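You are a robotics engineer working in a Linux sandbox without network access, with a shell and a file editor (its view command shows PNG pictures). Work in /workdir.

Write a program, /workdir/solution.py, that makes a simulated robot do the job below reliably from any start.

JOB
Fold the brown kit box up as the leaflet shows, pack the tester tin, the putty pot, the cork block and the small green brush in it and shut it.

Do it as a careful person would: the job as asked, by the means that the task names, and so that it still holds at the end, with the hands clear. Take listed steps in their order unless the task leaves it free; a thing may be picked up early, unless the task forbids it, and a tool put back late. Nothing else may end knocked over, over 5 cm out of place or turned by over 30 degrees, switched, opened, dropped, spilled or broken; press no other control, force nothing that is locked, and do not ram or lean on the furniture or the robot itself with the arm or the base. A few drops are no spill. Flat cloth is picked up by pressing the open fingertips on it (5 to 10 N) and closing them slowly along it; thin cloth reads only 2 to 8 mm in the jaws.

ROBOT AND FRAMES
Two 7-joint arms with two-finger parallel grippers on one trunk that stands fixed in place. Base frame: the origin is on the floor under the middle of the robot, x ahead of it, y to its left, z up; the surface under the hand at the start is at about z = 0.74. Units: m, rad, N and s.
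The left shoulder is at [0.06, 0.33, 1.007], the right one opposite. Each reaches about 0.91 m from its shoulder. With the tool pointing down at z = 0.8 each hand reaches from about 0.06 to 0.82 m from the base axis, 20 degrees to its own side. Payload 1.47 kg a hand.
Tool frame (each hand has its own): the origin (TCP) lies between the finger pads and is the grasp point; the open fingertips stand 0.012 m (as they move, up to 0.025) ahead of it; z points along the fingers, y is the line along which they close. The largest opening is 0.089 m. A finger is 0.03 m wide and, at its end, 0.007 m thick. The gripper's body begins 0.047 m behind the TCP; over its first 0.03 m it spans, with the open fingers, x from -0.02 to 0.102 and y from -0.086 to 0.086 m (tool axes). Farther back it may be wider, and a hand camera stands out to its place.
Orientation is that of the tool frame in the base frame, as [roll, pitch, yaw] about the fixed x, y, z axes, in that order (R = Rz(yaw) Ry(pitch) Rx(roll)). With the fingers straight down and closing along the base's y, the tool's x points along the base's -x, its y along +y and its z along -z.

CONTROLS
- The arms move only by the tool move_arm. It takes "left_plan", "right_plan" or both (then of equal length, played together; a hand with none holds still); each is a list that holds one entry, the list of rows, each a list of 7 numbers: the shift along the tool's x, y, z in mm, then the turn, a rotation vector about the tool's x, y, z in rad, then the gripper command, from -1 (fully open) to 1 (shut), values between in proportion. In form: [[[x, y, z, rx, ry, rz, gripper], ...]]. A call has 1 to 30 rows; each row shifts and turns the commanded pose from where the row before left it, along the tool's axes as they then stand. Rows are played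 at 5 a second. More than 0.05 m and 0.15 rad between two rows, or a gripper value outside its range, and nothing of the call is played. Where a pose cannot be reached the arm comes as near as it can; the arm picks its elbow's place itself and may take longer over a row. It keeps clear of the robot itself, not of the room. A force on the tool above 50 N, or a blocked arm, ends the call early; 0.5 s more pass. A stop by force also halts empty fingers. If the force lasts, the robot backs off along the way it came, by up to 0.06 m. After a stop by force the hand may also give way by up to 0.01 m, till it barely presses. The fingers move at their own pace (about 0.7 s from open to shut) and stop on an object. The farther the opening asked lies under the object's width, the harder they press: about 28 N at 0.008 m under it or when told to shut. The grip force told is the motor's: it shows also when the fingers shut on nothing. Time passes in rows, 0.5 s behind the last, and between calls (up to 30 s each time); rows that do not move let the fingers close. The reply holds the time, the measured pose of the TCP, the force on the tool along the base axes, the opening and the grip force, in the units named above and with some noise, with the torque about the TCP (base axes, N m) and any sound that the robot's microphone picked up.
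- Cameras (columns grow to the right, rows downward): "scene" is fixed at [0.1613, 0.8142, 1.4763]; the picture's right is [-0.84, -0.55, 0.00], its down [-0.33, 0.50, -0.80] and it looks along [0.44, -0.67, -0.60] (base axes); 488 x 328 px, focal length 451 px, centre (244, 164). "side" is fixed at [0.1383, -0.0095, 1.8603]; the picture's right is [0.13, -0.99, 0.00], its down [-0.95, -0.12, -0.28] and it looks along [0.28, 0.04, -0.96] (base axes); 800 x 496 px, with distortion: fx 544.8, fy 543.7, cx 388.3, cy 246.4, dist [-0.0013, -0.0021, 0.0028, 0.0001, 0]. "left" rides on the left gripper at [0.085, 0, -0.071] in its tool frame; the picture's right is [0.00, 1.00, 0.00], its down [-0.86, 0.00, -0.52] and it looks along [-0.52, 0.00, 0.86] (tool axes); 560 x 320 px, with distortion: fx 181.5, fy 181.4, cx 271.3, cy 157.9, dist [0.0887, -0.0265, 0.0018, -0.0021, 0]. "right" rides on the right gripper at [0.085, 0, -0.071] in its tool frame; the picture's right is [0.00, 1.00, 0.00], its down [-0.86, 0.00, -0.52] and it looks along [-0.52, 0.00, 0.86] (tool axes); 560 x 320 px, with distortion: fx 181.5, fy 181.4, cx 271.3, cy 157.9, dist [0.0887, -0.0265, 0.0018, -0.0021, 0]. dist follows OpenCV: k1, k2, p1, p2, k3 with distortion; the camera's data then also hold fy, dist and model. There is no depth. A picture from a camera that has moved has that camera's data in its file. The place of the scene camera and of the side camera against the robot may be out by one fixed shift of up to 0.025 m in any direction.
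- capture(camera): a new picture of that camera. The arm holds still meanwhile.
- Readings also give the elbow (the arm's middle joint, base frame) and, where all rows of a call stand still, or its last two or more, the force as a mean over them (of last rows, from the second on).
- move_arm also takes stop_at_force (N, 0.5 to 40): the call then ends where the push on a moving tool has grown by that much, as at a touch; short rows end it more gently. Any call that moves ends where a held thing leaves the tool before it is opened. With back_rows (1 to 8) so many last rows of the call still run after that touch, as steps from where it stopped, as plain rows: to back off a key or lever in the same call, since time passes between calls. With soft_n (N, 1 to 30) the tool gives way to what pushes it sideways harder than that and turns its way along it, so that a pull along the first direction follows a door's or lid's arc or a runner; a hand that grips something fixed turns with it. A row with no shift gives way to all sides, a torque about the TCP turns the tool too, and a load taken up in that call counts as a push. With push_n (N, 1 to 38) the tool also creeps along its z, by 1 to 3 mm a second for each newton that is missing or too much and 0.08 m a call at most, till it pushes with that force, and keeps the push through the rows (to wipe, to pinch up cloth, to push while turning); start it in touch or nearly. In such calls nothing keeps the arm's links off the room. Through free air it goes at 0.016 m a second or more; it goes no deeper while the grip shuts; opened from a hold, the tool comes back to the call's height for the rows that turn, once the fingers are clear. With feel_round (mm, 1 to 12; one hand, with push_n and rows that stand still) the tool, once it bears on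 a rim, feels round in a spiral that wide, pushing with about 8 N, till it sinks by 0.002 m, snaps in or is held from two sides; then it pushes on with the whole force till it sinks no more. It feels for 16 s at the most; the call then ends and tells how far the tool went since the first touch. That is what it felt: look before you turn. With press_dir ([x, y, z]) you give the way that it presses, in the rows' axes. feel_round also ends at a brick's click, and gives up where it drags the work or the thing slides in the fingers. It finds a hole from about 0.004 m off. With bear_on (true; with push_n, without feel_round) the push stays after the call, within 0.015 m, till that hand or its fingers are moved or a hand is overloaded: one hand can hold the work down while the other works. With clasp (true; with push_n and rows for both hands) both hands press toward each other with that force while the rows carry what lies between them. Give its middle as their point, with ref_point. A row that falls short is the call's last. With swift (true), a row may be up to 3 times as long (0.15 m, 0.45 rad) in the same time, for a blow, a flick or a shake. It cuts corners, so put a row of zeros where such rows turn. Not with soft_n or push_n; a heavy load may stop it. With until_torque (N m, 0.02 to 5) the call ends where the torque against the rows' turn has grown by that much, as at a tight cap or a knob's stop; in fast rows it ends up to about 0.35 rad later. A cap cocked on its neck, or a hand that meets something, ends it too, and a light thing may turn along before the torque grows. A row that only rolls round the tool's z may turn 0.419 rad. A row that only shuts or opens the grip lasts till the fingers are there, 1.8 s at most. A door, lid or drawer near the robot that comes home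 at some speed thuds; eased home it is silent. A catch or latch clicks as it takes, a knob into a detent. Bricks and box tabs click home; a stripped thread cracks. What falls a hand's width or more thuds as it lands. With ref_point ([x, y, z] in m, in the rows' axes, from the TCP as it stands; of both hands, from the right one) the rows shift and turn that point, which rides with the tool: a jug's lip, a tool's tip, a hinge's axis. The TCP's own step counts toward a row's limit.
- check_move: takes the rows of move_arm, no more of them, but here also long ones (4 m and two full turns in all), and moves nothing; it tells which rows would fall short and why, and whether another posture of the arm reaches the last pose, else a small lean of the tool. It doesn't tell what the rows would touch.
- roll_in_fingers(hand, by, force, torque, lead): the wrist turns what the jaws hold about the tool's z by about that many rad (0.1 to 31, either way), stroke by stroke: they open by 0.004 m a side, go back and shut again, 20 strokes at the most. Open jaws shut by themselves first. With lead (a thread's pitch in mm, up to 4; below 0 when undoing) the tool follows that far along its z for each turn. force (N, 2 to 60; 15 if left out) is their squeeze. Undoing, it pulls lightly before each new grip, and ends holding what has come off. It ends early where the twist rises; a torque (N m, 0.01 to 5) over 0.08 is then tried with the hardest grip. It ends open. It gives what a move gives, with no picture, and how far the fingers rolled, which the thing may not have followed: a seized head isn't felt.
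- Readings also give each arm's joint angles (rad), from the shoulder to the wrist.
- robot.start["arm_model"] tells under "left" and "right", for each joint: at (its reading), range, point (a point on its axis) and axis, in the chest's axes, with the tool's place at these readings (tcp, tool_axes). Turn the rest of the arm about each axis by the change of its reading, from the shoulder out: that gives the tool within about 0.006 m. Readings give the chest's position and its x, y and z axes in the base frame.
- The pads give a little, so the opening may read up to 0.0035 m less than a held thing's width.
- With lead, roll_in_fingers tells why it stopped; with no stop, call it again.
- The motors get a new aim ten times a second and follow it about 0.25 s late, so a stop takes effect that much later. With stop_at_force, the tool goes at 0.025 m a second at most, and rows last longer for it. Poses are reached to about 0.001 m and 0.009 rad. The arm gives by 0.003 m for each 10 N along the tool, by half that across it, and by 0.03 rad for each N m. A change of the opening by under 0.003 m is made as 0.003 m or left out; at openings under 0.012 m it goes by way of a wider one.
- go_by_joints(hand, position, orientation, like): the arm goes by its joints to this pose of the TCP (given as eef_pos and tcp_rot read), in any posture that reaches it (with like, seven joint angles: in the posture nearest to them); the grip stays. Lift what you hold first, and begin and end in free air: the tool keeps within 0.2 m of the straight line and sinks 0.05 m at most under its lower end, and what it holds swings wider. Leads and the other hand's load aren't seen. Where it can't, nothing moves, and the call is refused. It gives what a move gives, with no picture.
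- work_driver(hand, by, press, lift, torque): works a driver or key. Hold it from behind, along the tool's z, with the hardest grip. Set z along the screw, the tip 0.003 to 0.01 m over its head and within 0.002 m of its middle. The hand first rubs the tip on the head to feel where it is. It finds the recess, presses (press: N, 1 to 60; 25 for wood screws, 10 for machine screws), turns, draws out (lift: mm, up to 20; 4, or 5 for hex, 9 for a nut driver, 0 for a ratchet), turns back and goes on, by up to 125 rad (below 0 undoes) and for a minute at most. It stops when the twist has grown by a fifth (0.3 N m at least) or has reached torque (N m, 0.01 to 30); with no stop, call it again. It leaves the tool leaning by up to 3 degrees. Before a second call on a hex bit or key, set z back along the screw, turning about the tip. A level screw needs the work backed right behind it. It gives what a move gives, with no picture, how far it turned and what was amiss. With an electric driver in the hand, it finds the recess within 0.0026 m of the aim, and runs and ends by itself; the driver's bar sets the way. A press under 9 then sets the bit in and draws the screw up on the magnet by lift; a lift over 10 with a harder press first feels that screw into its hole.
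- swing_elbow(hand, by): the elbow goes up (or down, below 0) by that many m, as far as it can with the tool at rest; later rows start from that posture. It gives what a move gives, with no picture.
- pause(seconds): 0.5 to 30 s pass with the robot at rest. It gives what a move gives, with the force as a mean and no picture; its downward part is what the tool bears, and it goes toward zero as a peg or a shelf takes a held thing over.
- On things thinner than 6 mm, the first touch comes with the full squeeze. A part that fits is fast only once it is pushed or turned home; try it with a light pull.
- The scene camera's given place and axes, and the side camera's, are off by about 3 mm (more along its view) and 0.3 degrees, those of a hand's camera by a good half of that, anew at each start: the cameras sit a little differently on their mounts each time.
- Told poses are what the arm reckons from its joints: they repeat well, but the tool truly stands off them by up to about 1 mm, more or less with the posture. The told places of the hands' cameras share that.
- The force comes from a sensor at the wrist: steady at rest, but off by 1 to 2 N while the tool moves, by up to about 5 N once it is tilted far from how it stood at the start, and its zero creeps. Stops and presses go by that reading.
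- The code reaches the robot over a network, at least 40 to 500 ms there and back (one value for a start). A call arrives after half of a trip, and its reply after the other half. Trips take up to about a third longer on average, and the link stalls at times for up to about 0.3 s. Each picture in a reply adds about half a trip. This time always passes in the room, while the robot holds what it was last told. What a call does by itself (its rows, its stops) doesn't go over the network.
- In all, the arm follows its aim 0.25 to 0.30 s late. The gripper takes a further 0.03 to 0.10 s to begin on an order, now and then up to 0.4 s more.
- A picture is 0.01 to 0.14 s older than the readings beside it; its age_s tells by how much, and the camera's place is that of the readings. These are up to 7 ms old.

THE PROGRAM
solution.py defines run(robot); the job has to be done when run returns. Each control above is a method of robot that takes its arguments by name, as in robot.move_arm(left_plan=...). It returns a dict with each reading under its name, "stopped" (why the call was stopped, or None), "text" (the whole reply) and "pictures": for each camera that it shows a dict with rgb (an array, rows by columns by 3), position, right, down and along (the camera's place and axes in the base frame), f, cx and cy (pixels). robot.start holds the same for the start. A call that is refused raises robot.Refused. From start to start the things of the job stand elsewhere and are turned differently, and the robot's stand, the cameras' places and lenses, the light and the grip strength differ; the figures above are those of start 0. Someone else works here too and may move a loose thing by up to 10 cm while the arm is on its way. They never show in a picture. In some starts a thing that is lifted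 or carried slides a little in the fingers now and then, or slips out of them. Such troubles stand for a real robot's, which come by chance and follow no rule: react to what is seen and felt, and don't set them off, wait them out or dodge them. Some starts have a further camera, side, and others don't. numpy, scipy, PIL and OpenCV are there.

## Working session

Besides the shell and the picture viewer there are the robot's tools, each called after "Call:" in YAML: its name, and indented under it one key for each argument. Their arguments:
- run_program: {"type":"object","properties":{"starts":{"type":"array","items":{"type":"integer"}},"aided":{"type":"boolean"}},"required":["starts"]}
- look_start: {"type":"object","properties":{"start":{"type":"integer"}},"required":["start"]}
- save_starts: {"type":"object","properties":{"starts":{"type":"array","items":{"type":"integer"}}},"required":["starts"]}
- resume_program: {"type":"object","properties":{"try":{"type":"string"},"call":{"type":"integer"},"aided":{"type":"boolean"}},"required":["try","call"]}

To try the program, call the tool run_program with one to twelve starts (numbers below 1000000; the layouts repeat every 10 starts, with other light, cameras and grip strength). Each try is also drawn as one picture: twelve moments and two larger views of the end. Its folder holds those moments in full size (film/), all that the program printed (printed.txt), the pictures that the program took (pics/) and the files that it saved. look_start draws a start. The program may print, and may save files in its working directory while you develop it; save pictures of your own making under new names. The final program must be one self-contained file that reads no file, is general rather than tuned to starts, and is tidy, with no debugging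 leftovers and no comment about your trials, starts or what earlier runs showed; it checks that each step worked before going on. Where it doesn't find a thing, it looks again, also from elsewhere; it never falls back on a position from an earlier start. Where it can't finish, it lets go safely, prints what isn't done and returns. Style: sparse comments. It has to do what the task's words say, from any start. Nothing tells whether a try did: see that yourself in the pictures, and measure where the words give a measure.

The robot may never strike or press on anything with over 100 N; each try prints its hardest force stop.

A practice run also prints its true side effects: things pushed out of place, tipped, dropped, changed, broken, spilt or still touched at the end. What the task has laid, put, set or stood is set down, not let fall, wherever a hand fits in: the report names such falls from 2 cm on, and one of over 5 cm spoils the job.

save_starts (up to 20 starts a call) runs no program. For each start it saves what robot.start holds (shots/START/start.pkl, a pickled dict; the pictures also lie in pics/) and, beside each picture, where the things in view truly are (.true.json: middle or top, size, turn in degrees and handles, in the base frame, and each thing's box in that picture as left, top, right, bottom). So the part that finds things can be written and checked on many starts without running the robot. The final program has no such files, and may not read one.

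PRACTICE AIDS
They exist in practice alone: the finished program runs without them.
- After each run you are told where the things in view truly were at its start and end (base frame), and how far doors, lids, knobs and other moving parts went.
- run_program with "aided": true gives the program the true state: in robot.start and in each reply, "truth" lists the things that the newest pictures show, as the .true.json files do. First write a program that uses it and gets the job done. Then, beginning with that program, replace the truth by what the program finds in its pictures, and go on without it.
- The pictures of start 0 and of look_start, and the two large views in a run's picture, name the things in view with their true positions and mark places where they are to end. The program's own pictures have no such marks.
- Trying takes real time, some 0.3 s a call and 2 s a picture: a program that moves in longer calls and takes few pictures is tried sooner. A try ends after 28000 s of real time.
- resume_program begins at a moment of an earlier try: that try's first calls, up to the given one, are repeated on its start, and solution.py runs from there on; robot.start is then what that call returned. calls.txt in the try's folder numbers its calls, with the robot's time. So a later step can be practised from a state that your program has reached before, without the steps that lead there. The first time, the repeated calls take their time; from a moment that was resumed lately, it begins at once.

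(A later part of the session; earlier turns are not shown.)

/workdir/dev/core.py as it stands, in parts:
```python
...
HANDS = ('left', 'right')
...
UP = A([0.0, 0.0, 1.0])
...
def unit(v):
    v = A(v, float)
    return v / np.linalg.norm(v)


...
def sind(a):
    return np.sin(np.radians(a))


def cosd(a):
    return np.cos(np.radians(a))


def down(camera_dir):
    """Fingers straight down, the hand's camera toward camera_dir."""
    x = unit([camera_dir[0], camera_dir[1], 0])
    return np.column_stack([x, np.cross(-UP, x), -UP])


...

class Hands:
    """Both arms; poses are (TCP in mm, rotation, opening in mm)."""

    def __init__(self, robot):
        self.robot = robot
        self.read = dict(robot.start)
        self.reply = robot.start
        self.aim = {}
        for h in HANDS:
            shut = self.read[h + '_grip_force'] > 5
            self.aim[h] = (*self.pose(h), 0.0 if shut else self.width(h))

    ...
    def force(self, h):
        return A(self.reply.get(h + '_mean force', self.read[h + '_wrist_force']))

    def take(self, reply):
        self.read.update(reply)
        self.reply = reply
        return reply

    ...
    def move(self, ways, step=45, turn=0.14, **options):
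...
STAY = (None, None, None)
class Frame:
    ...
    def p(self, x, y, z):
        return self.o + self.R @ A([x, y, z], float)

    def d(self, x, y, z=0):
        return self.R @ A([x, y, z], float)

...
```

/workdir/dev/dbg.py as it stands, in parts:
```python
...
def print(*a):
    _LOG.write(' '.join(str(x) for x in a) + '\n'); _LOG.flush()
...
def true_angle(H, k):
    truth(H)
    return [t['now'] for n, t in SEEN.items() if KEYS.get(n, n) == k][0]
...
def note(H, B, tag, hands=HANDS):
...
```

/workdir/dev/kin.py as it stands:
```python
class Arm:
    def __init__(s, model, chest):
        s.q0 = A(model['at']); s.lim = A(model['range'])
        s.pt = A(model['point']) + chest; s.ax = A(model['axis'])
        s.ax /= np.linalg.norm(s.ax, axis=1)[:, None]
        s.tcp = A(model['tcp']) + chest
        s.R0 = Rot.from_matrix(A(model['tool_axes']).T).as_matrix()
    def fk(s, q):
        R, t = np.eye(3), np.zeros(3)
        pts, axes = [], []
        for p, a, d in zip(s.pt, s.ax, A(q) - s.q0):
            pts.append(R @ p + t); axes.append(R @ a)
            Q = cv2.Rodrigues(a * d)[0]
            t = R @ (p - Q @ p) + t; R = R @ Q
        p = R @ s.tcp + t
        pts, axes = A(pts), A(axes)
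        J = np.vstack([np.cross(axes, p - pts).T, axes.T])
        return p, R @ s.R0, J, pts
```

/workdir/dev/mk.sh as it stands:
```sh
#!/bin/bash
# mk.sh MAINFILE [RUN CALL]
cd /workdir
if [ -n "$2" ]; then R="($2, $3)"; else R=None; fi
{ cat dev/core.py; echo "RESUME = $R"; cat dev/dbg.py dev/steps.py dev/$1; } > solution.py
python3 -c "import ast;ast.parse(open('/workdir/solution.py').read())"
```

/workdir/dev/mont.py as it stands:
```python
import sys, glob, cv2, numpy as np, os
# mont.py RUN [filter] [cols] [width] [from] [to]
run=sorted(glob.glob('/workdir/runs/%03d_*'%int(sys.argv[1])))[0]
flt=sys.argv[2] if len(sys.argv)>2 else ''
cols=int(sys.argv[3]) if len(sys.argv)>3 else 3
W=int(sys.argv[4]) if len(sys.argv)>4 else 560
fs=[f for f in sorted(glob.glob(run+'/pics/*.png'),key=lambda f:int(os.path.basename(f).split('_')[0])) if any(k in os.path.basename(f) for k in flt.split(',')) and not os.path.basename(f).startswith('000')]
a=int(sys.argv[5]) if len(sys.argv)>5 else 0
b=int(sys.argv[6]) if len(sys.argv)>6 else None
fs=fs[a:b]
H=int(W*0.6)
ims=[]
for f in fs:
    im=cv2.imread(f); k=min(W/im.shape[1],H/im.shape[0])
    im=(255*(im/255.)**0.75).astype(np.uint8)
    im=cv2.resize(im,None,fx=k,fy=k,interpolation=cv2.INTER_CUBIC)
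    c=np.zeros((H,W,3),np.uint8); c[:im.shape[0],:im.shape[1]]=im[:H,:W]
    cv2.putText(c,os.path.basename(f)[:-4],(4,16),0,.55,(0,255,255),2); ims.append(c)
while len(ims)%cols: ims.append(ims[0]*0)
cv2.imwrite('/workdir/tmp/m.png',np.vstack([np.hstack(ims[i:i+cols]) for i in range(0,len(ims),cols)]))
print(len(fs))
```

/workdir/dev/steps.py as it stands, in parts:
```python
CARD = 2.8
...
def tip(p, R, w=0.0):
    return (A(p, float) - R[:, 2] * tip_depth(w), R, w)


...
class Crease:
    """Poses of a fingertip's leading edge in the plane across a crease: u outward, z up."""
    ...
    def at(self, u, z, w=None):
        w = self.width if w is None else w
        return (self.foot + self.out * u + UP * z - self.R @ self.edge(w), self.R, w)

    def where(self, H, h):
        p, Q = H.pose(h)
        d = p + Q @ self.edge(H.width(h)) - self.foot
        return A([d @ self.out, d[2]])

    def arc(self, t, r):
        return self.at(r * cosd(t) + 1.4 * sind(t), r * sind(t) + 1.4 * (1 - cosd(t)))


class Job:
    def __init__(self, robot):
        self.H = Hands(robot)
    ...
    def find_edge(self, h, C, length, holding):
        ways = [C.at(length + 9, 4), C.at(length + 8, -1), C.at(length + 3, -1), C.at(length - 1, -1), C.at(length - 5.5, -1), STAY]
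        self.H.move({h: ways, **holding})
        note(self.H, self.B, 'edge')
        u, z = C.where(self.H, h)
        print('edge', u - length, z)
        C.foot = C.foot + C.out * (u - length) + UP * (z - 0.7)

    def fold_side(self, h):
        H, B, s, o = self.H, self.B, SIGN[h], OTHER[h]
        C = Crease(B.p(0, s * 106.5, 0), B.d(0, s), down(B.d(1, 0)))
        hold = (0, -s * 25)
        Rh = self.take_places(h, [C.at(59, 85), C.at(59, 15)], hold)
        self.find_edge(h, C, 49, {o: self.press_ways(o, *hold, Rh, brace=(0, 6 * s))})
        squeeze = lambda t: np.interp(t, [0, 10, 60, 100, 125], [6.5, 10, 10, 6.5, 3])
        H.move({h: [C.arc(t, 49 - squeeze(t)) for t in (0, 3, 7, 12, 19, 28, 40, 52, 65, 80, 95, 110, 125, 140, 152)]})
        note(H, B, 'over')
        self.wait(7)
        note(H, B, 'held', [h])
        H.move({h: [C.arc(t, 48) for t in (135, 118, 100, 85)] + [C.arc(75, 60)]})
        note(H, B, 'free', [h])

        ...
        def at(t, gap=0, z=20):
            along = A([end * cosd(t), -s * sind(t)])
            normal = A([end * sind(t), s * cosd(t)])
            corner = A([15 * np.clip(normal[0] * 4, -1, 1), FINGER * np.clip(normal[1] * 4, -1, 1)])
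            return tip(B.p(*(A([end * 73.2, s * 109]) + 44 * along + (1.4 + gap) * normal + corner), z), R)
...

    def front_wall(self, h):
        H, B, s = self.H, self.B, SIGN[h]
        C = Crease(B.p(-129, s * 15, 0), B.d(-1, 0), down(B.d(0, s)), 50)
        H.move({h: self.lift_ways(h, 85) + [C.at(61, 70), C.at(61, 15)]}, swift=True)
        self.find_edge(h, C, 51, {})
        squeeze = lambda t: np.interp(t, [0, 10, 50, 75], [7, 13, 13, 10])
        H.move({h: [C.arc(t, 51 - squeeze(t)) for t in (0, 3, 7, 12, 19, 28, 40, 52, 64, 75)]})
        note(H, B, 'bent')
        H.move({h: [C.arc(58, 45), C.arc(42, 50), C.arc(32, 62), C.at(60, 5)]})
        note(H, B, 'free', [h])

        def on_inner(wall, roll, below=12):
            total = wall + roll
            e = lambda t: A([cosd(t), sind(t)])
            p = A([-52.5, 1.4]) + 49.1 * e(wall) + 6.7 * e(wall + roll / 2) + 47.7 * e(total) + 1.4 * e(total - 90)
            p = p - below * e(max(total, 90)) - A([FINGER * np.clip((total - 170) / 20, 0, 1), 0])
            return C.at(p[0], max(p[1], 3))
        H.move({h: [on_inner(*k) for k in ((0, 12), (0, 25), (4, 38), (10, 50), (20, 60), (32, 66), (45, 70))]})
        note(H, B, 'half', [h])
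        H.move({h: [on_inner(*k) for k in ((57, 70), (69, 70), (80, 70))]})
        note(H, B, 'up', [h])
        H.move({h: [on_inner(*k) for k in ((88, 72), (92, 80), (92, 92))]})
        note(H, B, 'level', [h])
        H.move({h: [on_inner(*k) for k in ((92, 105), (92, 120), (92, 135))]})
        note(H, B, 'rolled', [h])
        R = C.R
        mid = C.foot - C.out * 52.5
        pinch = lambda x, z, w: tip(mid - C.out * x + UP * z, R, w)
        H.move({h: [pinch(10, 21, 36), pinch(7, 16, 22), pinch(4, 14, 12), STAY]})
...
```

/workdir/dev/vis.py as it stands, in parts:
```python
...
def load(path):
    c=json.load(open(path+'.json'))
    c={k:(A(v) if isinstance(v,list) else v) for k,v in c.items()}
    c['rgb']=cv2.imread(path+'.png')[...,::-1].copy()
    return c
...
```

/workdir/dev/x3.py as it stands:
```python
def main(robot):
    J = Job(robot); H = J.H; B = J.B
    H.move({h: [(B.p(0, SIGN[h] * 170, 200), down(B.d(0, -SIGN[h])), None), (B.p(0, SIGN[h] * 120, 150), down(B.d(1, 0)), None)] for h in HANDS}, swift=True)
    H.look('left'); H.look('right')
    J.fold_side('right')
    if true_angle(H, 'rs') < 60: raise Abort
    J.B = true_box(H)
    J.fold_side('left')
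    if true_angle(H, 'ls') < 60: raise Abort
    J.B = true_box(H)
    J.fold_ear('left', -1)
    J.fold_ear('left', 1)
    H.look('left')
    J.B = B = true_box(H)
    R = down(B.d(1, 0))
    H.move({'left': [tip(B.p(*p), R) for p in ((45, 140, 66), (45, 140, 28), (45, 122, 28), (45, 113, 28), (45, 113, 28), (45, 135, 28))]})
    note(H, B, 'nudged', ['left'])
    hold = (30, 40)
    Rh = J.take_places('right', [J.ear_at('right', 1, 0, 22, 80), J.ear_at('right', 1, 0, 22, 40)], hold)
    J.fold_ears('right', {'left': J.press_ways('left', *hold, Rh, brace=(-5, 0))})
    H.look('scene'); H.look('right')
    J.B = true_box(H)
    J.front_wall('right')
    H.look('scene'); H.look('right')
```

```bash
cd /workdir; ls runs; python3 - <<'E'
import pickle,numpy as np
s,it=pickle.load(open('runs/019_start0/tape.pkl','rb'))
for i in range(21,len(it)):
    n,k,r=it[i]
    if n=='move_arm':
        print(i+1,r['t'],'L',r['left_eef_pos'],r['left_wrist_force'],r['left_moment'],'R w',r['right_grip_width'],r['right_grip_force'],r['right_wrist_force'],r['right_joint angles'])
E
python3 dev/mont.py 19 scene,right 2 640
```

```text
002_start0
003_start0
004_start0
005_start0
006_start0
007_start0
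008_start0
009_start0
010_start0
011_start0
012_start0
013_start0
014_start0
015_start0
016_start0
017_start0
018_start0
019_start0
22 56.2 L [0.5326, 0.0041, 0.7779] [0.0, 0.6, 2.9] [0.13, 0.04, 0.01] R w 0.0 22.6 [-0.1, -0.3, -0.1] [0.955, 0.702, -0.826, 1.805, 0.635, 0.929, -0.084]
23 60.3 L [0.5351, 0.011, 0.7741] [-1.8, 7.2, 38.1] [2.09, 0.08, 0.05] R w 0.0 22.6 [-0.1, 0.6, 0.2] [1.178, 0.621, -0.852, 2.018, 0.656, 0.803, 0.007]
24 65.5 L [0.5356, 0.0118, 0.7738] [-1.4, 8.0, 37.7] [2.03, 0.08, 0.01] R w 0.0 22.4 [0.1, 0.6, 0.5] [1.468, 0.394, -0.97, 2.347, 0.562, 0.642, 0.14]
25 68.6 L [0.5355, 0.0126, 0.7737] [-2.0, 9.4, 38.1] [2.02, 0.04, -0.04] R w 0.0 22.9 [0.0, 0.2, -0.1] [1.47, 0.302, -1.058, 2.429, 0.471, 0.614, 0.108]
28 71.2 L [0.5357, 0.0131, 0.7735] [-1.6, 9.6, 37.9] [2.01, 0.06, -0.01] R w 0.05 0.0 [-0.4, -0.2, -0.2] [2.48, 0.639, -1.456, 2.569, 1.0, 0.778, 1.873]
29 73.7 L [0.5359, 0.0141, 0.7731] [0.0, 10.2, 35.7] [1.89, 0.09, -0.08] R w 0.0532 6.2 [-10.3, -1.6, 4.1] [2.346, 0.646, -1.34, 2.539, 1.04, 0.747, 1.815]
30 75.6 L [0.5377, 0.017, 0.7721] [0.7, 1.0, 0.6] [-0.08, 0.07, -0.03] R w 0.05 0.1 [-0.2, -0.2, -0.1] [2.311, 0.648, -1.347, 2.517, 1.023, 0.757, 1.805]
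3
```

View /workdir/tmp/m.png

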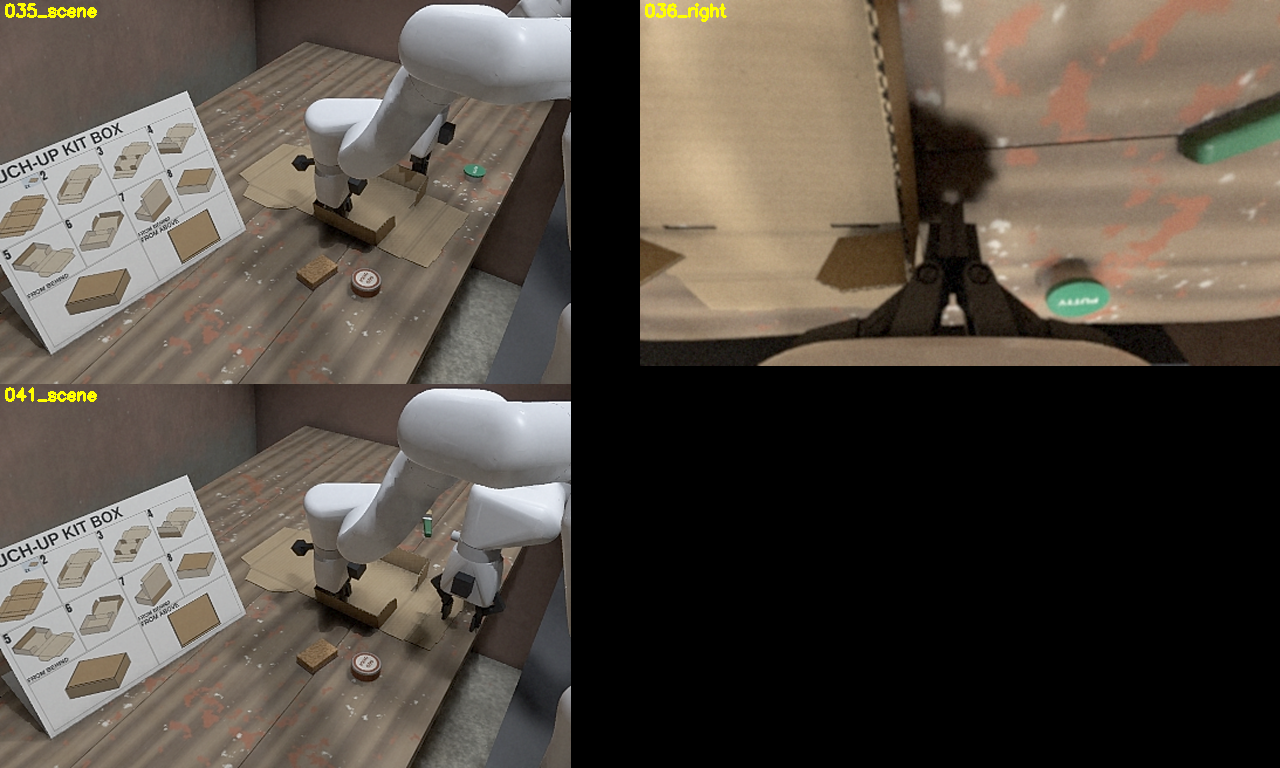

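```bash
cd /workdir; python3 - <<'E'
s=open('/workdir/dev/steps.py').read()
s=s.replace("C = Crease(B.p(-129, s * 15, 0), B.d(-1, 0), down(B.d(0, s)), 50)","C = Crease(B.p(-129, s * 20, 0), B.d(-1, 0), down(B.d(0, s)))")
s=s.replace("""        H.move({h: [C.arc(58, 45), C.arc(42, 50), C.arc(32, 62), C.at(60, 5)]})
        note(H, B, 'free', [h])
""","""        H.move({h: [C.arc(58, 45), C.arc(42, 50), C.arc(32, 62), C.at(62, 20, 50), STAY, C.at(60, 5, 50)]})
        note(H, B, 'free', [h])
        C.width = 50
        C.foot = B.p(-129, s * 20, 0)
""")
open('/workdir/dev/steps.py','w').write(s)
s=open('/workdir/dev/x3.py').read()
s=s.replace("hold = (30, 40)","hold = (30, 22)")
open('/workdir/dev/x3.py','w').write(s)
E
dev/mk.sh x3.py 19 21
```

```text
(no output)
```

Call:
resume_program:
  try: "019_start0"
  call: 21
  aided: true

```text
start 0: the program ran to its end; ended at 89 s after 19 calls; force stops 0; side effects: kit box is still touched; picture: runs/020_start0/film.png
truly, at the start (base frame, m): brown kit box middle [0.499, -0.045, 0.741], turned -94.0 degrees; tester tin middle [0.402, 0.176, 0.751], turned 90.0 degrees; brown kit box inside top [0.5, -0.045, 0.743], turned -94.0 degrees; putty pot middle [0.344, -0.274, 0.751], turned 96.0 degrees; cork block middle [0.491, 0.198, 0.75], turned 76.0 degrees; small green brush middle [0.494, -0.371, 0.748], turned -67.0 degrees; brown kit box right side middle [0.489, -0.176, 0.741], turned to 0.0 degrees (shut 90.0, open 0.0); brown kit box right front ear middle [0.387, -0.168, 0.741], turned to -0.0 degrees (shut 90.0, open 0.0); brown kit box right back ear middle [0.589, -0.183, 0.741], turned to 0.0 degrees (shut 90.0, open 0.0); brown kit box left front ear middle [0.406, 0.093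, 0.741], turned to -0.0 degrees (shut 90.0, open 0.0); brown kit box right lid wing middle [0.69, -0.18, 0.741], turned to 0.0 degrees (shut 90.0, open 0.0); brown kit box front wall middle [0.398, -0.038, 0.741], turned to -0.0 degrees (shut 90.0, open 0.0); brown kit box back wall middle [0.6, -0.053, 0.741], turned to -0.0 degrees (shut 90.0, open 0.0); brown kit box wall top middle [0.37, -0.036, 0.741], turned to -0.0 degrees (shut 90.0, open 0.0); brown kit box left side middle [0.508, 0.086, 0.741], turned to 0.0 degrees (shut 90.0, open 0.0); brown kit box inner wall middle [0.343, -0.034, 0.741], turned to -0.0 degrees (shut 90.0, open 0.0)
truly, at the end (base frame, m): brown kit box middle [0.507, -0.042, 0.741], turned -93.0 degrees; tester tin middle [0.402, 0.176, 0.751], turned 90.0 degrees; brown kit box inside top [0.509, -0.042, 0.743], turned -93.0 degrees; putty pot middle [0.344, -0.274, 0.751], turned 96.0 degrees; cork block middle [0.491, 0.198, 0.75], turned 76.0 degrees; small green brush middle [0.494, -0.371, 0.748], turned -67.0 degrees; brown kit box front wall middle [0.406, -0.037, 0.742], turned to 0.7 degrees (shut 90.0, open 0.0); brown kit box right front ear middle [0.427, -0.117, 0.768], turned to 84.4 degrees (shut 90.0, open 0.0); brown kit box wall top middle [0.378, -0.035, 0.742], turned to -0.7 degrees (shut 90.0, open 0.0); brown kit box left back ear middle [0.586, 0.035, 0.768], turned to 86.2 degrees (shut 90.0, open 0.0); brown kit box left side middle [0.513, 0.066, 0.766], turned to 86.3 degrees (shut 90.0, open 0.0); brown kit box inner wall middle [0.351, -0.034, 0.742], turned to -0.6 degrees (shut 90.0, open 0.0); brown kit box back wall middle [0.608, -0.047, 0.742], turned to 0.0 degrees (shut 90.0, open 0.0);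 brown kit box left front ear middle [0.434, 0.041, 0.768], turned to 82.8 degrees (shut 90.0, open 0.0); brown kit box right side middle [0.502, -0.15, 0.766], turned to 86.7 degrees (shut 90.0, open 0.0); brown kit box right back ear middle [0.579, -0.126, 0.767], turned to 83.1 degrees (shut 90.0, open 0.0)
truly, parts that move: brown kit box right side turns from 90 (shut) to 0 (open) degrees: 0 at the start, 0 to 86.9 on the way, 86.7 at the end; brown kit box right front ear turns from 90 (shut) to 0 (open) degrees: -0 at the start, -12.5 to 164.9 on the way, 84.4 at the end; brown kit box right back ear turns from 90 (shut) to 0 (open) degrees: 0 at the start, -12.5 to 163.8 on the way, 83.1 at the end; brown kit box left front ear turns from 90 (shut) to 0 (open) degrees: -0 at the start, -0 to 83 on the way, 82.8 at the end; brown kit box right lid wing turns from 90 (shut) to 0 (open) degrees: 0 at the start, 0 to 0 on the way, 0 at the end; brown kit box front wall turns from 90 (shut) to 0 (open) degrees: -0 at the start, -0 to 0.7 on the way, 0.7 at the end; brown kit box back wall turns from 90 (shut) to 0 (open) degrees: -0 at the start, -0 to -0 on the way, 0 at the end; brown kit box wall top turns from 90 (shut) to 0 (open) degrees: -0 at the start, -0.7 to -0 on the way, -0.7 at the end
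```

```bash
cd /workdir; tail -n +15 runs/020*/log.txt; cat runs/020*/printed.txt | tail
```

```text
#21  54.3 nudged    l[ 45.2 134.9  28.4] F[ 0.3  0.1 -0.1] w0 lbe=86 lfe=83 ls=86 rbe=-12 rfe=-12 rs=86 box[0. 0. 1.] 0 t0
#23  60.3 ear       r[ 45.7 -90.5  19.7] F[-0.1  0.3  0.3] w0 lbe=86 lfe=83 ls=86 rbe=164 rfe=-12 rs=76 box[-2. -1.  1.] 0 t0
#24  65.4 ear       r[-46.4 -89.6  20.3] F[-0.   0.6  0.4] w0 lbe=86 lfe=83 ls=86 rbe=83 rfe=165 rs=76 box[-2. -1.  1.] 0 t0
#25  68.5 nudged    r[ -45.3 -134.1   27.6] F[ 0.1  0.2 -0.2] w0 lbe=86 lfe=83 ls=86 rbe=83 rfe=84 rs=87 box[-3.  1.  1.] 0 t0
#29  73.1 edge      l[32.4 23.   3. ] F[ 1.8  1.  19.7] w0 r[-184.8  -19.7   -0.2] F[-11.6  -1.    7.3] w0 lbe=86 lfe=83 ls=86 rbe=83 rfe=84 rs=87 box[0. 0. 1.] 0 t0
edge -1.1607290628657054 -0.24840684968364712
#30  75.8 bent      l[35.8 25.3  3.1] F[ 6.   2.6 17.9] w0 r[-144.9  -20.5   39.5] F[-0.4 -0.1  0. ] w0 fw=1 lbe=86 lfe=83 ls=86 rbe=83 rfe=84 rs=87 wt=-1 box[13.  2.  1.] 1 t0
#31  77.8 free      r[-218.5  -19.8    4. ] F[-0.3 -0.1  0.4] w50 fw=1 lbe=86 lfe=83 ls=86 rbe=83 rfe=84 rs=87 wt=-1 box[13.  2.  1.] 1 t0
#32  79.9 half      r[-129.2  -20.    76.4] F[ 0.  -0.2  0.1] w50 fw=1 lbe=86 lfe=83 ls=86 rbe=83 rfe=84 rs=87 wt=-1 box[13.  2.  1.] 1 t0
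#33  81.2 up        r[-83.1 -19.2  75. ] F[-0.5  0.3  0. ] w50 fw=1 lbe=86 lfe=83 ls=86 rbe=83 rfe=84 rs=87 wt=-1 box[12.  2.  1.] 1 t0
#34  82.5 level     r[-60.8 -19.9  53.4] F[-0.3 -0.2 -0.1] w50 fw=1 lbe=86 lfe=83 ls=86 rbe=83 rfe=84 rs=87 wt=-1 box[12.  2.  1.] 1 t0
#35  83.8 rolled    r[-68.2 -20.2  27.7] F[-0.1 -0.   0.3] w50 fw=1 lbe=86 lfe=83 ls=86 rbe=83 rfe=84 rs=87 wt=-1 box[12.  2.  1.] 1 t0
#36  85.3 pinch     r[-72.4 -20.   14.8] F[-0.1 -0.2  0.1] w12 fw=1 lbe=86 lfe=83 ls=86 rbe=83 rfe=84 rs=87 wt=-1 box[12.  2.  1.] 1 t0
#37  86.6 shut      r[-72.5 -20.2  14.4] F[-0.2 -0.2  0.2] w0 fw=1 lbe=86 lfe=83 ls=86 rbe=83 rfe=84 rs=87 wt=-1 box[12.  2.  1.] 1 t0
#38  88.3 open      r[-72.5 -20.2  14.3] F[-0.2 -0.2  0.2] w35 fw=1 lbe=86 lfe=83 ls=86 rbe=83 rfe=84 rs=87 wt=-1 box[12.  2.  1.] 1 t0
```

```bash
cd /workdir; cat dev/fitk.py | head -40; cat > dev/fitc.py <<'E'
import pickle, glob, numpy as np, cv2
from scipy.spatial.transform import Rotation as Rot
from scipy.optimize import nnls
A=np.array
exec(open('/workdir/dev/kin.py').read())
np.set_printoptions(precision=2,suppress=True,linewidth=170)
rows=[];seen=set()
for f in sorted(glob.glob('/workdir/runs/*/tape.pkl')):
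    s,it=pickle.load(open(f,'rb'))
    arm={h:Arm(s['arm_model'][h],A(s['chest position'])) for h in('left','right')}
    cmd={h:[A(s[h+'_eef_pos'])*1000,Rot.from_euler('xyz',s[h+'_tcp_rot']).as_matrix()] for h in arm}
    for n,k,r in it:
        if n!='move_arm': continue
        for h in arm:
            for row in k.get(h+'_plan',[[]])[0]:
                p,R=cmd[h]; cmd[h]=[p+R@A(row[:3]),R@cv2.Rodrigues(A(row[3:6],float))[0]]
        if r['stopped']: break
        for h in arm:
            F=A(r[h+'_wrist_force']);M=A(r[h+'_moment'])
            key=(h,)+tuple(np.round(r[h+'_joint angles'],2))+tuple(np.round(F/3))
            if np.linalg.norm(F)>5 and key not in seen:
                seen.add(key)
                d=A(r[h+'_eef_pos'])*1000-cmd[h][0]
                dr=Rot.from_matrix(Rot.from_euler('xyz',r[h+'_tcp_rot']).as_matrix()@cmd[h][1].T).as_rotvec()
                J=arm[h].fk(r[h+'_joint angles'])[2]
                rows.append((h,F,M,d,dr,J))
X=[];Y=[]
for h,F,M,d,dr,J in rows:
    tau=J.T@np.r_[F,M]
    X.append(J[:3]*tau*1000);Y.append(d)
    X.append(J[3:]*tau*200);Y.append(dr*200)
c,res=nnls(np.vstack(X),np.concatenate(Y))
print(len(rows),'compliance rad/Nm',c*1000,'e-3')
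for h,F,M,d,dr,J in rows:
    e=J@(c*(J.T@np.r_[F,M]))
    print(h[0],F,d,d-e[:3]*1000,(dr-e[3:])*57.3)
E
python3 dev/fitc.py
```

```text
import pickle, numpy as np, glob, cv2, sys
from scipy.spatial.transform import Rotation as Rot
from scipy.optimize import nnls
A=np.array
np.set_printoptions(precision=2,suppress=True,linewidth=170)
exec(open('dev/kin.py').read())
d=pickle.load(open('shots/0/start.pkl','rb'))
arms={h:Arm(d['arm_model'][h],A(d['chest position'])) for h in ('left','right')}
R=pickle.load(open(glob.glob('runs/009*/rec.pkl')[0],'rb'))
for i in (0,3,5,31):
    h,c,p,q,F,M=R[i]
    P,Q,J,_=arms[h].fk(q)
    w=np.r_[F,M]
    tau=J.T@w
    e=np.r_[(p[0]-c[0])*1000, Rot.from_matrix(p[1]@c[1].T).as_rotvec()*1000]
    print(i,'fk err',(P-p[0])*1000,'w',w,'tau',tau,'e',e)
    for K in ([1500,1500,1000,1000,1000,800,800],[600,600,400,400,100,100,60]):
        print('    ',J@(tau/A(K))*1000)
46 compliance rad/Nm [0.   1.85 2.69 0.35 8.59 1.66 5.43] e-3
l [-1.1  2.4 20.1] [ 4.63 -1.97 13.42] [-0.97  0.6   1.72] [ 0.24  0.3  -0.24]
r [-1.5 -7.3  3.1] [ 0.3  -5.24  0.35] [-1.51 -0.32 -0.2 ] [-0.24  0.31 -0.27]
l [-1.4  2.5 20.2] [ 4.63 -1.87 13.42] [-0.89  0.75  1.7 ] [ 0.25  0.29 -0.24]
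r [ 0.6 -7.3 -1.5] [ 0.34 -5.4  -1.8 ] [-1.14 -0.33 -1.57] [ 0.12  0.24 -0.18]
r [ 1.3 -6.9 -1.9] [-0.25 -5.28 -1.69] [-1.72 -0.41 -1.48] [ 0.1   0.24 -0.18]
l [-2.   4.2 20.7] [ 4.93 -0.47 13.42] [-1.06  1.19  1.99] [ 0.28  0.37 -0.14]
r [ -0.5 -10.8  -0.9] [-0.06 -8.07 -1.72] [-2.12 -0.77 -1.46] [ 0.06  0.29 -0.3 ]
r [ -0.6 -11.6  -0.6] [-0.04 -8.16 -1.79] [-2.26 -0.38 -1.58] [ 0.11  0.3  -0.41]
r [ -1.  -12.2   2.6] [ 0.2  -8.81 -0.98] [-2.73 -0.5  -1.53] [-0.12  0.4  -0.5 ]
l [-1.4  4.3 20.5] [ 4.93 -0.27 13.42] [-1.41  1.02  1.97] [ 0.26  0.4  -0.13]
r [ -3.6 -12.    7. ] [ 0.26 -8.6   1.27] [-2.76 -0.72  0.09] [-0.38  0.43 -0.62]
l [-1.7  4.5 21.2] [ 4.93 -0.27 13.42] [-1.46  1.15  1.69] [ 0.28  0.41 -0.13]
r [-3.4 -9.8  5.7] [ 0.6  -6.38  1.43] [-1.72 -0.01  0.57] [-0.39  0.41 -0.53]
r [ -2.5 -10.1   5.2] [ 0.56 -6.55  0.48] [-2.01  0.16 -0.45] [-0.26  0.38 -0.4 ]
r [-1.6 -9.6  4.2] [ 0.68 -6.33  0.41] [-1.8   0.13 -0.42] [-0.28  0.37 -0.4 ]
r [-1.  -8.8  3.8] [ 0.65 -6.19  0.43] [-1.72 -0.15 -0.38] [-0.27  0.37 -0.4 ]
r [ -3.3 -11.2   6.1] [ 0.44 -7.98  0.66] [-2.35 -0.61 -0.34] [-0.42  0.4  -0.51]
r [-4.4 -9.4 11.8] [ 0.77 -5.94  4.45] [-2.57  0.34  2.01] [-0.89  0.53 -0.56]
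l [-1.5  4.5 20.7] [ 5.23 -0.17 13.32] [-1.25  1.    1.79] [ 0.2   0.35 -0.05]
r [-4.  -9.2 10.5] [ 1.03 -6.28  2.96] [-2.05 -0.13  0.88] [-0.86  0.5  -0.61]
r [-3.1 -9.7  9.1] [ 0.74 -5.98  2.26] [-2.42  0.6   0.36] [-0.69  0.49 -0.48]
r [-2.7 -8.9  6.9] [ 0.8  -5.91  1.43] [-1.8   0.07  0.07] [-0.48  0.47 -0.39]
r [-6.1 -7.2 11.5] [ 0.45 -3.62  3.95] [-1.7  -0.73  1.58] [0.04 0.39 0.13]
l [-0.3  3.2 19.6] [ 5.43 -0.37 13.32] [-0.96  1.08  1.87] [ 0.27  0.22 -0.07]
r [-14.7 -12.3  28.9] [ 0.35 -5.78 11.33] [-3.94 -2.76  4.65] [0.06 0.71 0.18]
l [-3.3  6.5 23.5] [ 5.48  0.54 14.38] [-1.48  1.52  2.  ] [ 0.24  0.41 -0.22]
r [-1.2 -7.8  4.3] [-0.16 -5.26  0.84] [-1.91 -0.04 -0.12] [-0.24 -0.02 -0.18]
r [-5.8 -7.8 11.1] [-0.59 -5.16  3.26] [-2.86 -0.99  1.14] [-0.39  0.12 -0.05]
l [-1.3  8.9  2.3] [0.74 6.18 0.34] [-1.56 -0.16  0.34] [-0.08  0.2   0.21]
r [-6.4 -6.5 30.3] [ 5.19 -1.91 14.38] [-1.76 -1.81  3.48] [-0.46  0.41  0.61]
l [-4.4  9.9  9.3] [0.91 5.45 3.94] [-2.74  0.28  1.39] [-0.01  0.42  0.06]
r [-4.9 -5.3 29.7] [ 5.59 -2.01 14.48] [-1.65 -2.25  3.21] [-0.5   0.31  0.56]
l [-0.1  6.2 12.6] [4.59 5.15 8.61] [-1.75 -1.06 -0.59] [-0.49  0.52  0.01]
r [-4.1 -5.1 28.8] [ 5.89 -1.71 14.38] [-1.41 -1.77  3.25] [-0.48  0.31  0.59]
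l [-1.8  7.2 38.1] [12.4   3.2  23.65] [-1.12  1.43  2.19] [3.75 0.49 0.2 ]
l [-1.4  8.  37.7] [12.9   4.   23.35] [-1.    1.43  2.12] [3.67 0.52 0.17]
l [-2.   9.4 38.1] [12.8   4.8  23.25] [-1.44  1.5   2.11] [3.6  0.55 0.12]
l [ 0.  10.2 35.7] [13.2   6.3  22.65] [-1.62  1.37  2.53] [3.44 0.61 0.08]
r [-10.3  -1.6   4.1] [-2.77 -0.58 -1.38] [ 1.36 -1.3   0.46] [-0.1  -0.46 -0.13]
l [ 2.3 -0.5 19.3] [ 7.79 -3.04 14.64] [1.15 0.16 0.64] [-0.02  0.16 -0.64]
l [ 2.  -0.4 19.6] [ 7.79 -3.04 14.64] [1.2  0.24 0.52] [-0.    0.16 -0.53]
l [ 0.9  1.5 20.6] [ 7.69 -1.74 14.54] [0.68 0.69 0.55] [ 0.15  0.29 -0.64]
l [ 1.9  0.9 19.7] [ 7.69 -1.74 14.54] [0.63 0.59 0.72] [ 0.13  0.24 -0.64]
r [-11.6  -0.2   7.3] [-4.13  0.55  0.68] [-0.17 -1.06  2.09] [-0.16  0.05 -0.03]
l [ 6.2  2.2 17.9] [10.99  0.26 14.64] [ 1.18 -0.85  0.85] [-0.05  0.11 -0.45]
l [ 5.2  2.  18.3] [10.69  0.16 14.64] [ 1.39 -0.31  0.9 ] [ 0.02  0.16 -0.41]
```

```bash
cd /workdir; cat > dev/fitc.py <<'E'
import pickle, glob, numpy as np, cv2
from scipy.spatial.transform import Rotation as Rot
from scipy.optimize import nnls
A=np.array
exec(open('/workdir/dev/kin.py').read())
np.set_printoptions(precision=2,suppress=True,linewidth=170)
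rows=[];seen=set();free=[]
for f in sorted(glob.glob('/workdir/runs/*/tape.pkl')):
    s,it=pickle.load(open(f,'rb'))
    arm={h:Arm(s['arm_model'][h],A(s['chest position'])) for h in('left','right')}
    cmd={h:[A(s[h+'_eef_pos'])*1000,Rot.from_euler('xyz',s[h+'_tcp_rot']).as_matrix()] for h in arm}
    base={h:np.zeros(3) for h in arm}
    for n,k,r in it:
        if n!='move_arm': continue
        for h in arm:
            for row in k.get(h+'_plan',[[]])[0]:
                p,R=cmd[h]; cmd[h]=[p+R@A(row[:3]),R@cv2.Rodrigues(A(row[3:6],float))[0]]
        if r['stopped']: break
        for h in arm:
            F=A(r[h+'_wrist_force']);M=A(r[h+'_moment'])
            key=(h,)+tuple(np.round(r[h+'_joint angles'],2))+tuple(np.round(F/3))
            d=A(r[h+'_eef_pos'])*1000-cmd[h][0]
            Q=Rot.from_euler('xyz',r[h+'_tcp_rot']).as_matrix()
            if np.linalg.norm(F)<1.3:
                if key not in seen: free.append((h,d))
                seen.add(key); base[h]=base[h]*.6+.4*d
            if np.linalg.norm(F)>5 and key not in seen and np.linalg.norm(M)<1.2:
                seen.add(key)
                dr=Rot.from_matrix(Q@cmd[h][1].T).as_rotvec()
                J=arm[h].fk(r[h+'_joint angles'])[2]
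                rows.append((h,F,M,d-base[h],dr,J,Q))
for h in ('left','right'):
    d=A([x[1] for x in free if x[0]==h]); print(h,'free',d.mean(0),d.std(0))
def design(F,M,J,Q):
    tau=J.T@np.r_[F,M]; z=Q[:,2]
    return np.column_stack([J[:3]*tau*1000, z*(z@F), F-z*(z@F)]), np.column_stack([J[3:]*tau*150,np.zeros((3,2))])
X=[];Y=[]
for h,F,M,d,dr,J,Q in rows:
    a,b=design(F,M,J,Q); X+=[a,b]; Y+=[d,dr*150]
c,res=nnls(np.vstack(X),np.concatenate(Y))
print(len(rows),'compliance mrad/Nm',c[:7]*1000,c[7:])
E=[]
for h,F,M,d,dr,J,Q in rows:
    a,b=design(F,M,J,Q); E.append(d-a@c)
    if len(E)%3==0: print(h[0],F,d,d-a@c)
print('rms',np.sqrt((A(E)**2).mean(0)))
E
python3 dev/fitc.py
```

```text
left free [0.4  0.11 0.03] [0.31 0.3  0.29]
right free [ 0.21 -0.32 -0.18] [0.37 0.35 0.35]
42 compliance mrad/Nm [ 0.92  0.79  1.12  1.4   4.81  0.9  14.62] [0.29 0.13]
l [-1.4  2.5 20.2] [ 4.31 -2.09 13.56] [-0.87 -0.57  0.47]
l [-2.   4.2 20.7] [ 4.61 -0.69 13.56] [-0.59 -0.31  0.64]
r [ -1.  -12.2   2.6] [-0.05 -8.56 -0.7 ] [-0.32 -0.01 -0.38]
l [-1.7  4.5 21.2] [ 4.61 -0.49 13.56] [-0.94 -0.33  0.29]
r [-1.6 -9.6  4.2] [ 0.42 -6.08  0.69] [0.16 0.47 0.05]
r [-4.4 -9.4 11.8] [ 0.52 -5.69  4.73] [-0.4   0.15  0.79]
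r [-3.1 -9.7  9.1] [ 0.48 -5.73  2.54] [-0.33  0.55 -0.24]
l [-0.3  3.2 19.6] [ 5.11 -0.59 13.46] [-0.78  0.03  0.63]
r [-1.2 -7.8  4.3] [-0.53 -4.99  0.93] [-0.65  0.02 -0.15]
r [-6.4 -6.5 30.3] [ 4.94 -1.48 14.47] [ 0.12 -0.17 -0.59]
l [-0.1  6.2 12.6] [4.51 5.08 8.48] [-0.1   0.7  -0.38]
l [ 2.3 -0.5 19.3] [ 7.36 -3.12 14.54] [ 0.25 -0.23 -0.19]
l [ 1.9  0.9 19.7] [ 7.26 -1.82 14.44] [ 0.05  0.1  -0.21]
l [ 5.2  2.  18.3] [10.26  0.08 14.54] [1.01 0.18 0.03]
rms [0.5  0.4  0.44]
```

```bash
cd /workdir; python3 - <<'E'
s=open('/workdir/dev/core.py').read()
s=s.replace('''class Hands:''','''class Arm:
    """An arm's joints, and how far they give under a load."""
    JOINT_GIVE = A([0.92, 0.79, 1.12, 1.4, 4.8, 0.9, 14.6]) * 1e-3

    def __init__(self, model, chest):
        self.zero = A(model['at'])
        self.points = A(model['point']) + chest
        self.axes = A([unit(a) for a in model['axis']])

    def joints(self, angles):
        R, t = np.eye(3), np.zeros(3)
        points, axes = [], []
        for p, a, d in zip(self.points, self.axes, A(angles) - self.zero):
            points.append(R @ p + t)
            axes.append(R @ a)
            Q = cv2.Rodrigues(a * d)[0]
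            R, t = R @ Q, R @ (p - Q @ p) + t
        return A(points), A(axes)

    def give(self, angles, point, along):
        """mm per N at a point of the tool."""
        points, axes = self.joints(angles)
        J = np.cross(axes, point / 1000 - points).T
        return 1000 * (J * self.JOINT_GIVE) @ J.T + 0.13 * np.eye(3) + 0.16 * np.outer(along, along)


class Hands:''')
s=s.replace('''        self.aim = {}
''','''        self.aim = {}
        self.arm = {h: Arm(self.read['arm_model'][h], A(self.read['chest position'])) for h in HANDS}
''')
s=s.replace('''    def take(self, reply):''','''    def pressing(self, h, pose, force):
        """The aim at which the hand stands at the pose and pushes with the force."""
        p, R = self.pose(h)
        give = self.arm[h].give(self.read[h + '_joint angles'], p + 24 * R[:, 2], R[:, 2])
        return (pose[0] + give @ force, *pose[1:])

    def take(self, reply):''')
open('/workdir/dev/core.py','w').write(s)

s=open('/workdir/dev/steps.py').read()
s=s.replace('''    def arc(self, t, r):
        return self.at(r * cosd(t) + 1.4 * sind(t), r * sind(t) + 1.4 * (1 - cosd(t)))
''','''    def arc(self, t, r):
        return self.at(r * cosd(t) + 1.4 * sind(t), r * sind(t) + 1.4 * (1 - cosd(t)))

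    def load(self, t, squeeze, turning):
        return self.out * (-squeeze * cosd(t) - turning * sind(t)) + UP * (turning * cosd(t) - squeeze * sind(t))
''')
s=s.replace('''    def fold_side(self, h):''','''    def hold_ways(self, h, x, y, R, force=28, brace=(0, 0)):
        H = self.H
        pose = tip(self.B.p(x, y, CARD), R)
        return [tip(self.B.p(x, y, CARD + 4), R)] + [H.pressing(h, pose, f) for f in (-UP * force / 2, -UP * force, self.B.d(*brace) - UP * force)]

    def meet_edge(self, h, C, length, holding):
        H = self.H
        on_table = lambda u, push=0: H.pressing(h, C.at(length + u, 0), -C.out * push - 3 * UP)
        H.move({h: [C.at(length + 9, 4), on_table(7), on_table(3), on_table(0, 2), on_table(0, 7), STAY], **holding})
        for more in (-2.5, -5, -7.5):
            note(H, self.B, 'edge')
            if H.force(h) @ C.out > 3.5:
                break
            H.move({h: [on_table(more, 7), STAY]})
        u, z = C.where(H, h)
        print('edge', u - length, z)
        C.foot = C.foot + C.out * (u - length) + UP * z

    def fold_side(self, h):''')
a=s.index("        self.find_edge(h, C, 51, {})"); b=s.index("        note(H, B, 'bent')")
s=s[:a]+'''        self.meet_edge(h, C, 51, holding)
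        squeeze = lambda t: np.interp(t, [0, 8, 40, 65], [9, 14, 14, 12])
        turning = lambda t: np.interp(t, [0, 3, 30], [0.5, 1.5, 5.3])
        for ts in ((0, 2, 5, 9, 15), (22, 30), (40, 50, 62)):
            H.move({h: [H.pressing(h, C.arc(t, 51), C.load(t, squeeze(t), turning(t))) for t in ts]})
            note(H, B, 'bend')
            if true_angle(H, 'wt') < 2: raise Abort
'''+s[b:]
s=s.replace("def front_wall(self, h):","def front_wall(self, h, holding):")
s=s.replace("[C.arc(58, 45), C.arc(42, 50), C.arc(32, 62),","[C.arc(50, 48), C.arc(36, 51), C.arc(28, 62),")
s=s.replace("        note(H, B, 'half', [h])\n","        note(H, B, 'half', [h])\n        if true_angle(H, 'fw') < 15: raise Abort\n")
open('/workdir/dev/steps.py','w').write(s)
s=open('/workdir/dev/x3.py').read()
s=s.replace("J.front_wall('right')","J.front_wall('right', {'left': J.hold_ways('left', 32, 22, Rh, 30, (-7, -2))})")
open('/workdir/dev/x3.py','w').write(s)
E
dev/mk.sh x3.py 20 28
```

```text
(no output)
```

Call:
resume_program:
  try: "020_start0"
  call: 28
  aided: true

```text
start 0: the program ran to its end; ended at 96 s after 14 calls; force stops 0; side effects: kit box is still touched; kit box inner is still touched; picture: runs/021_start0/film.png
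truly, at the start (base frame, m): brown kit box middle [0.499, -0.045, 0.741], turned -94.0 degrees; tester tin middle [0.402, 0.176, 0.751], turned 90.0 degrees; brown kit box inside top [0.5, -0.045, 0.743], turned -94.0 degrees; putty pot middle [0.344, -0.274, 0.751], turned 96.0 degrees; cork block middle [0.491, 0.198, 0.75], turned 76.0 degrees; small green brush middle [0.494, -0.371, 0.748], turned -67.0 degrees; brown kit box right side middle [0.489, -0.176, 0.741], turned to 0.0 degrees (shut 90.0, open 0.0); brown kit box right front ear middle [0.387, -0.168, 0.741], turned to -0.0 degrees (shut 90.0, open 0.0); brown kit box right back ear middle [0.589, -0.183, 0.741], turned to 0.0 degrees (shut 90.0, open 0.0); brown kit box left front ear middle [0.406, 0.093, 0.741], turned to -0.0 degrees (shut 90.0, open 0.0); brown kit box right lid wing middle [0.69, -0.18, 0.741], turned to 0.0 degrees (shut 90.0, open 0.0); brown kit box front wall middle [0.398, -0.038, 0.741], turned to -0.0 degrees (shut 90.0, open 0.0); brown kit box back wall middle [0.6, -0.053, 0.741], turned to -0.0 degrees (shut 90.0, open 0.0); brown kit box wall top middle [0.37, -0.036, 0.741], turned to -0.0 degrees (shut 90.0, open 0.0); brown kit box left side middle [0.508, 0.086, 0.741], turned to 0.0 degrees (shut 90.0, open 0.0); brown kit box inner wall middle [0.343, -0.034, 0.741], turned to -0.0 degrees (shut 90.0, open 0.0)
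truly, at the end (base frame, m): brown kit box middle [0.495, -0.043, 0.741], turned -94.0 degrees; tester tin middle [0.402, 0.176, 0.751], turned 90.0 degrees; brown kit box inside top [0.497, -0.043, 0.743], turned -94.0 degrees; putty pot middle [0.344, -0.274, 0.751], turned 96.0 degrees; cork block middle [0.491, 0.198, 0.75], turned 76.0 degrees; small green brush middle [0.494, -0.371, 0.748], turned -67.0 degrees; brown kit box wall top middle [0.417, -0.037, 0.791], turned to 80.8 degrees (shut 90.0, open 0.0); brown kit box front wall middle [0.416, -0.037, 0.766], turned to 83.8 degrees (shut 90.0, open 0.0); brown kit box inner wall middle [0.444, -0.039, 0.793], turned to 12.6 degrees (shut 90.0, open 0.0); brown kit box right front ear middle [0.415, -0.116, 0.767], turned to 89.0 degrees (shut 90.0, open 0.0); brown kit box left back ear middle [0.576, 0.031, 0.767], turned to 86.4 degrees (shut 90.0, open 0.0); brown kit box left side middle [0.503, 0.064, 0.766], turned to 86.9 degrees (shut 90.0, open 0.0); brown kit box back wall middle [0.596, -0.051, 0.741], turned to 0.0 degrees (shut 90.0, open 0.0); brown kit box left front ear middle [0.428, 0.041, 0.768], turned to 89.5 degrees (shut 90.0, open 0.0); brown kit box right side middle [0.487, -0.151, 0.766], turned to 87.2 degrees (shut 90.0, open 0.0); brown kit box right back ear middle [0.565, -0.129, 0.767], turned to 83.4 degrees (shut 90.0, open 0.0)
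truly, parts that move: brown kit box right side turns from 90 (shut) to 0 (open) degrees: 0 at the start, 0 to 88 on the way, 87.2 at the end; brown kit box right front ear turns from 90 (shut) to 0 (open) degrees: -0 at the start, -12.5 to 164.9 on the way, 89 at the end; brown kit box right back ear turns from 90 (shut) to 0 (open) degrees: 0 at the start, -12.5 to 163.8 on the way, 83.4 at the end; brown kit box left front ear turns from 90 (shut) to 0 (open) degrees: -0 at the start, -0 to 94.7 on the way, 89.5 at the end; brown kit box right lid wing turns from 90 (shut) to 0 (open) degrees: 0 at the start, 0 to 0 on the way, 0 at the end; brown kit box front wall turns from 90 (shut) to 0 (open) degrees: -0 at the start, -0 to 90.8 on the way, 83.8 at the end; brown kit box back wall turns from 90 (shut) to 0 (open) degrees: -0 at the start, -0 to -0 on the way, 0 at the end; brown kit box wall top turns from 90 (shut) to 0 (open) degrees: -0 at the start, -0 to 82.4 on the way, 80.8 at the end
```

```bash
cd /workdir; tail -n +19 runs/021*/log.txt | sed 's/ lbe=[0-9]*//; s/ rbe=[0-9]*//'; cat runs/021*/printed.txt | tail
```

```text
#29  73.2 edge      l[31.9 23.3  2.9] F[ 5.6  2.8 30.7] w0 r[-185.7  -20.4   -0.1] F[-6.2 -0.3  2.1] w0 lfe=83 ls=86 rfe=84 rs=87 box[0. 0. 1.] 0 t0
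edge -0.33409646586337516 -0.11939465766090507
#30  74.9 bend      l[31.9 23.3  3. ] F[ 5.9  2.7 30.3] w0 r[-183.2  -20.6   12.9] F[-12.4  -0.8   1. ] w0 fw=2 iw=5 lfe=83 ls=86 rfe=84 rs=87 wt=5 box[0. 0. 1.] 0 t0
#31  76.0 bend      l[31.9 23.3  3. ] F[ 6.5  3.3 31.7] w0 r[-179.4  -20.6   25.4] F[-13.4   0.1   3.1] w0 fw=4 iw=10 lfe=83 ls=86 rfe=84 rs=87 wt=11 box[0. 0. 1.] 0 t0
#32  77.3 bend      l[32.  23.3  2.9] F[ 6.2  3.1 31.9] w0 r[-159.8  -20.8   44.4] F[-8.7 -0.1  6.2] w0 iw=24 lfe=83 ls=86 rfe=84 rs=87 wt=36 box[0. 0. 1.] 0 t0
#32  77.3 bent      l[32.  23.3  2.9] F[ 6.2  3.1 31.9] w0 r[-159.8  -20.8   44.4] F[-8.7 -0.1  6.2] w0 iw=24 lfe=83 ls=86 rfe=84 rs=87 wt=36 box[0. 0. 1.] 0 t0
#33  79.2 free      r[-219.5  -19.7    5.2] F[-0.3  0.1  0.3] w50 fw=1 iw=8 lfe=83 ls=86 rfe=84 rs=87 wt=14 box[0. 0. 1.] 0 t0
#34  81.3 half      r[-130.1  -20.6   75.9] F[-2.7 -1.2  1.5] w50 fw=53 iw=19 lfe=84 ls=85 rfe=85 rs=86 wt=34 box[0. 0. 1.] 0 t0
#35  82.7 up        r[-82.6 -19.9  75.7] F[-1.  -0.8  2.9] w50 fw=89 iw=16 lfe=89 ls=84 rfe=89 rs=85 wt=30 box[0. 0. 1.] 0 t0
#36  84.0 level     r[-60.4 -19.9  56.2] F[-0.7 -0.   4.3] w52 fw=91 iw=20 lfe=95 ls=84 rfe=95 rs=85 wt=51 box[0. 0. 1.] 0 t0
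#37  85.8 rolled    r[-65.2 -19.4  32.7] F[2.5 0.1 7.4] w53 fw=79 iw=20 lfe=88 ls=88 rfe=88 rs=88 wt=82 box[0. 0. 1.] 0 t0
#38  87.3 pinch     r[-71.  -19.2  21.1] F[-2.1 -1.4 13.8] w34 fw=87 iw=10 lfe=89 ls=88 rfe=89 rs=88 wt=79 box[0. 0. 1.] 0 t0
#39  88.6 shut      r[-71.2 -19.2  20.3] F[-2.4 -1.  14.4] w34 fw=87 iw=10 lfe=89 ls=88 rfe=89 rs=88 wt=80 box[0. 0. 1.] 0 t0
#40  95.2 open      r[-72.  -18.9  17.5] F[-1.1  1.2  5.5] w40 fw=84 iw=13 lfe=90 ls=87 rfe=89 rs=87 wt=81 box[0. 0. 1.] 0 t0
```

```bash
cd /workdir; ls runs/021*/pics runs/021*/film; python3 dev/mont.py 21 scene,right 2 760
```

```text
runs/021_start0/film:
00_52s.png
01_57s.png
02_65s.png
03_65s.png
04_71s.png
05_77s.png
06_83s.png
07_89s.png
08_95s.png
09_95s.png
10_95s.png
11_96s.png

runs/021_start0/pics:
057_scene.json
057_scene.png
058_right.json
058_right.png
2
```

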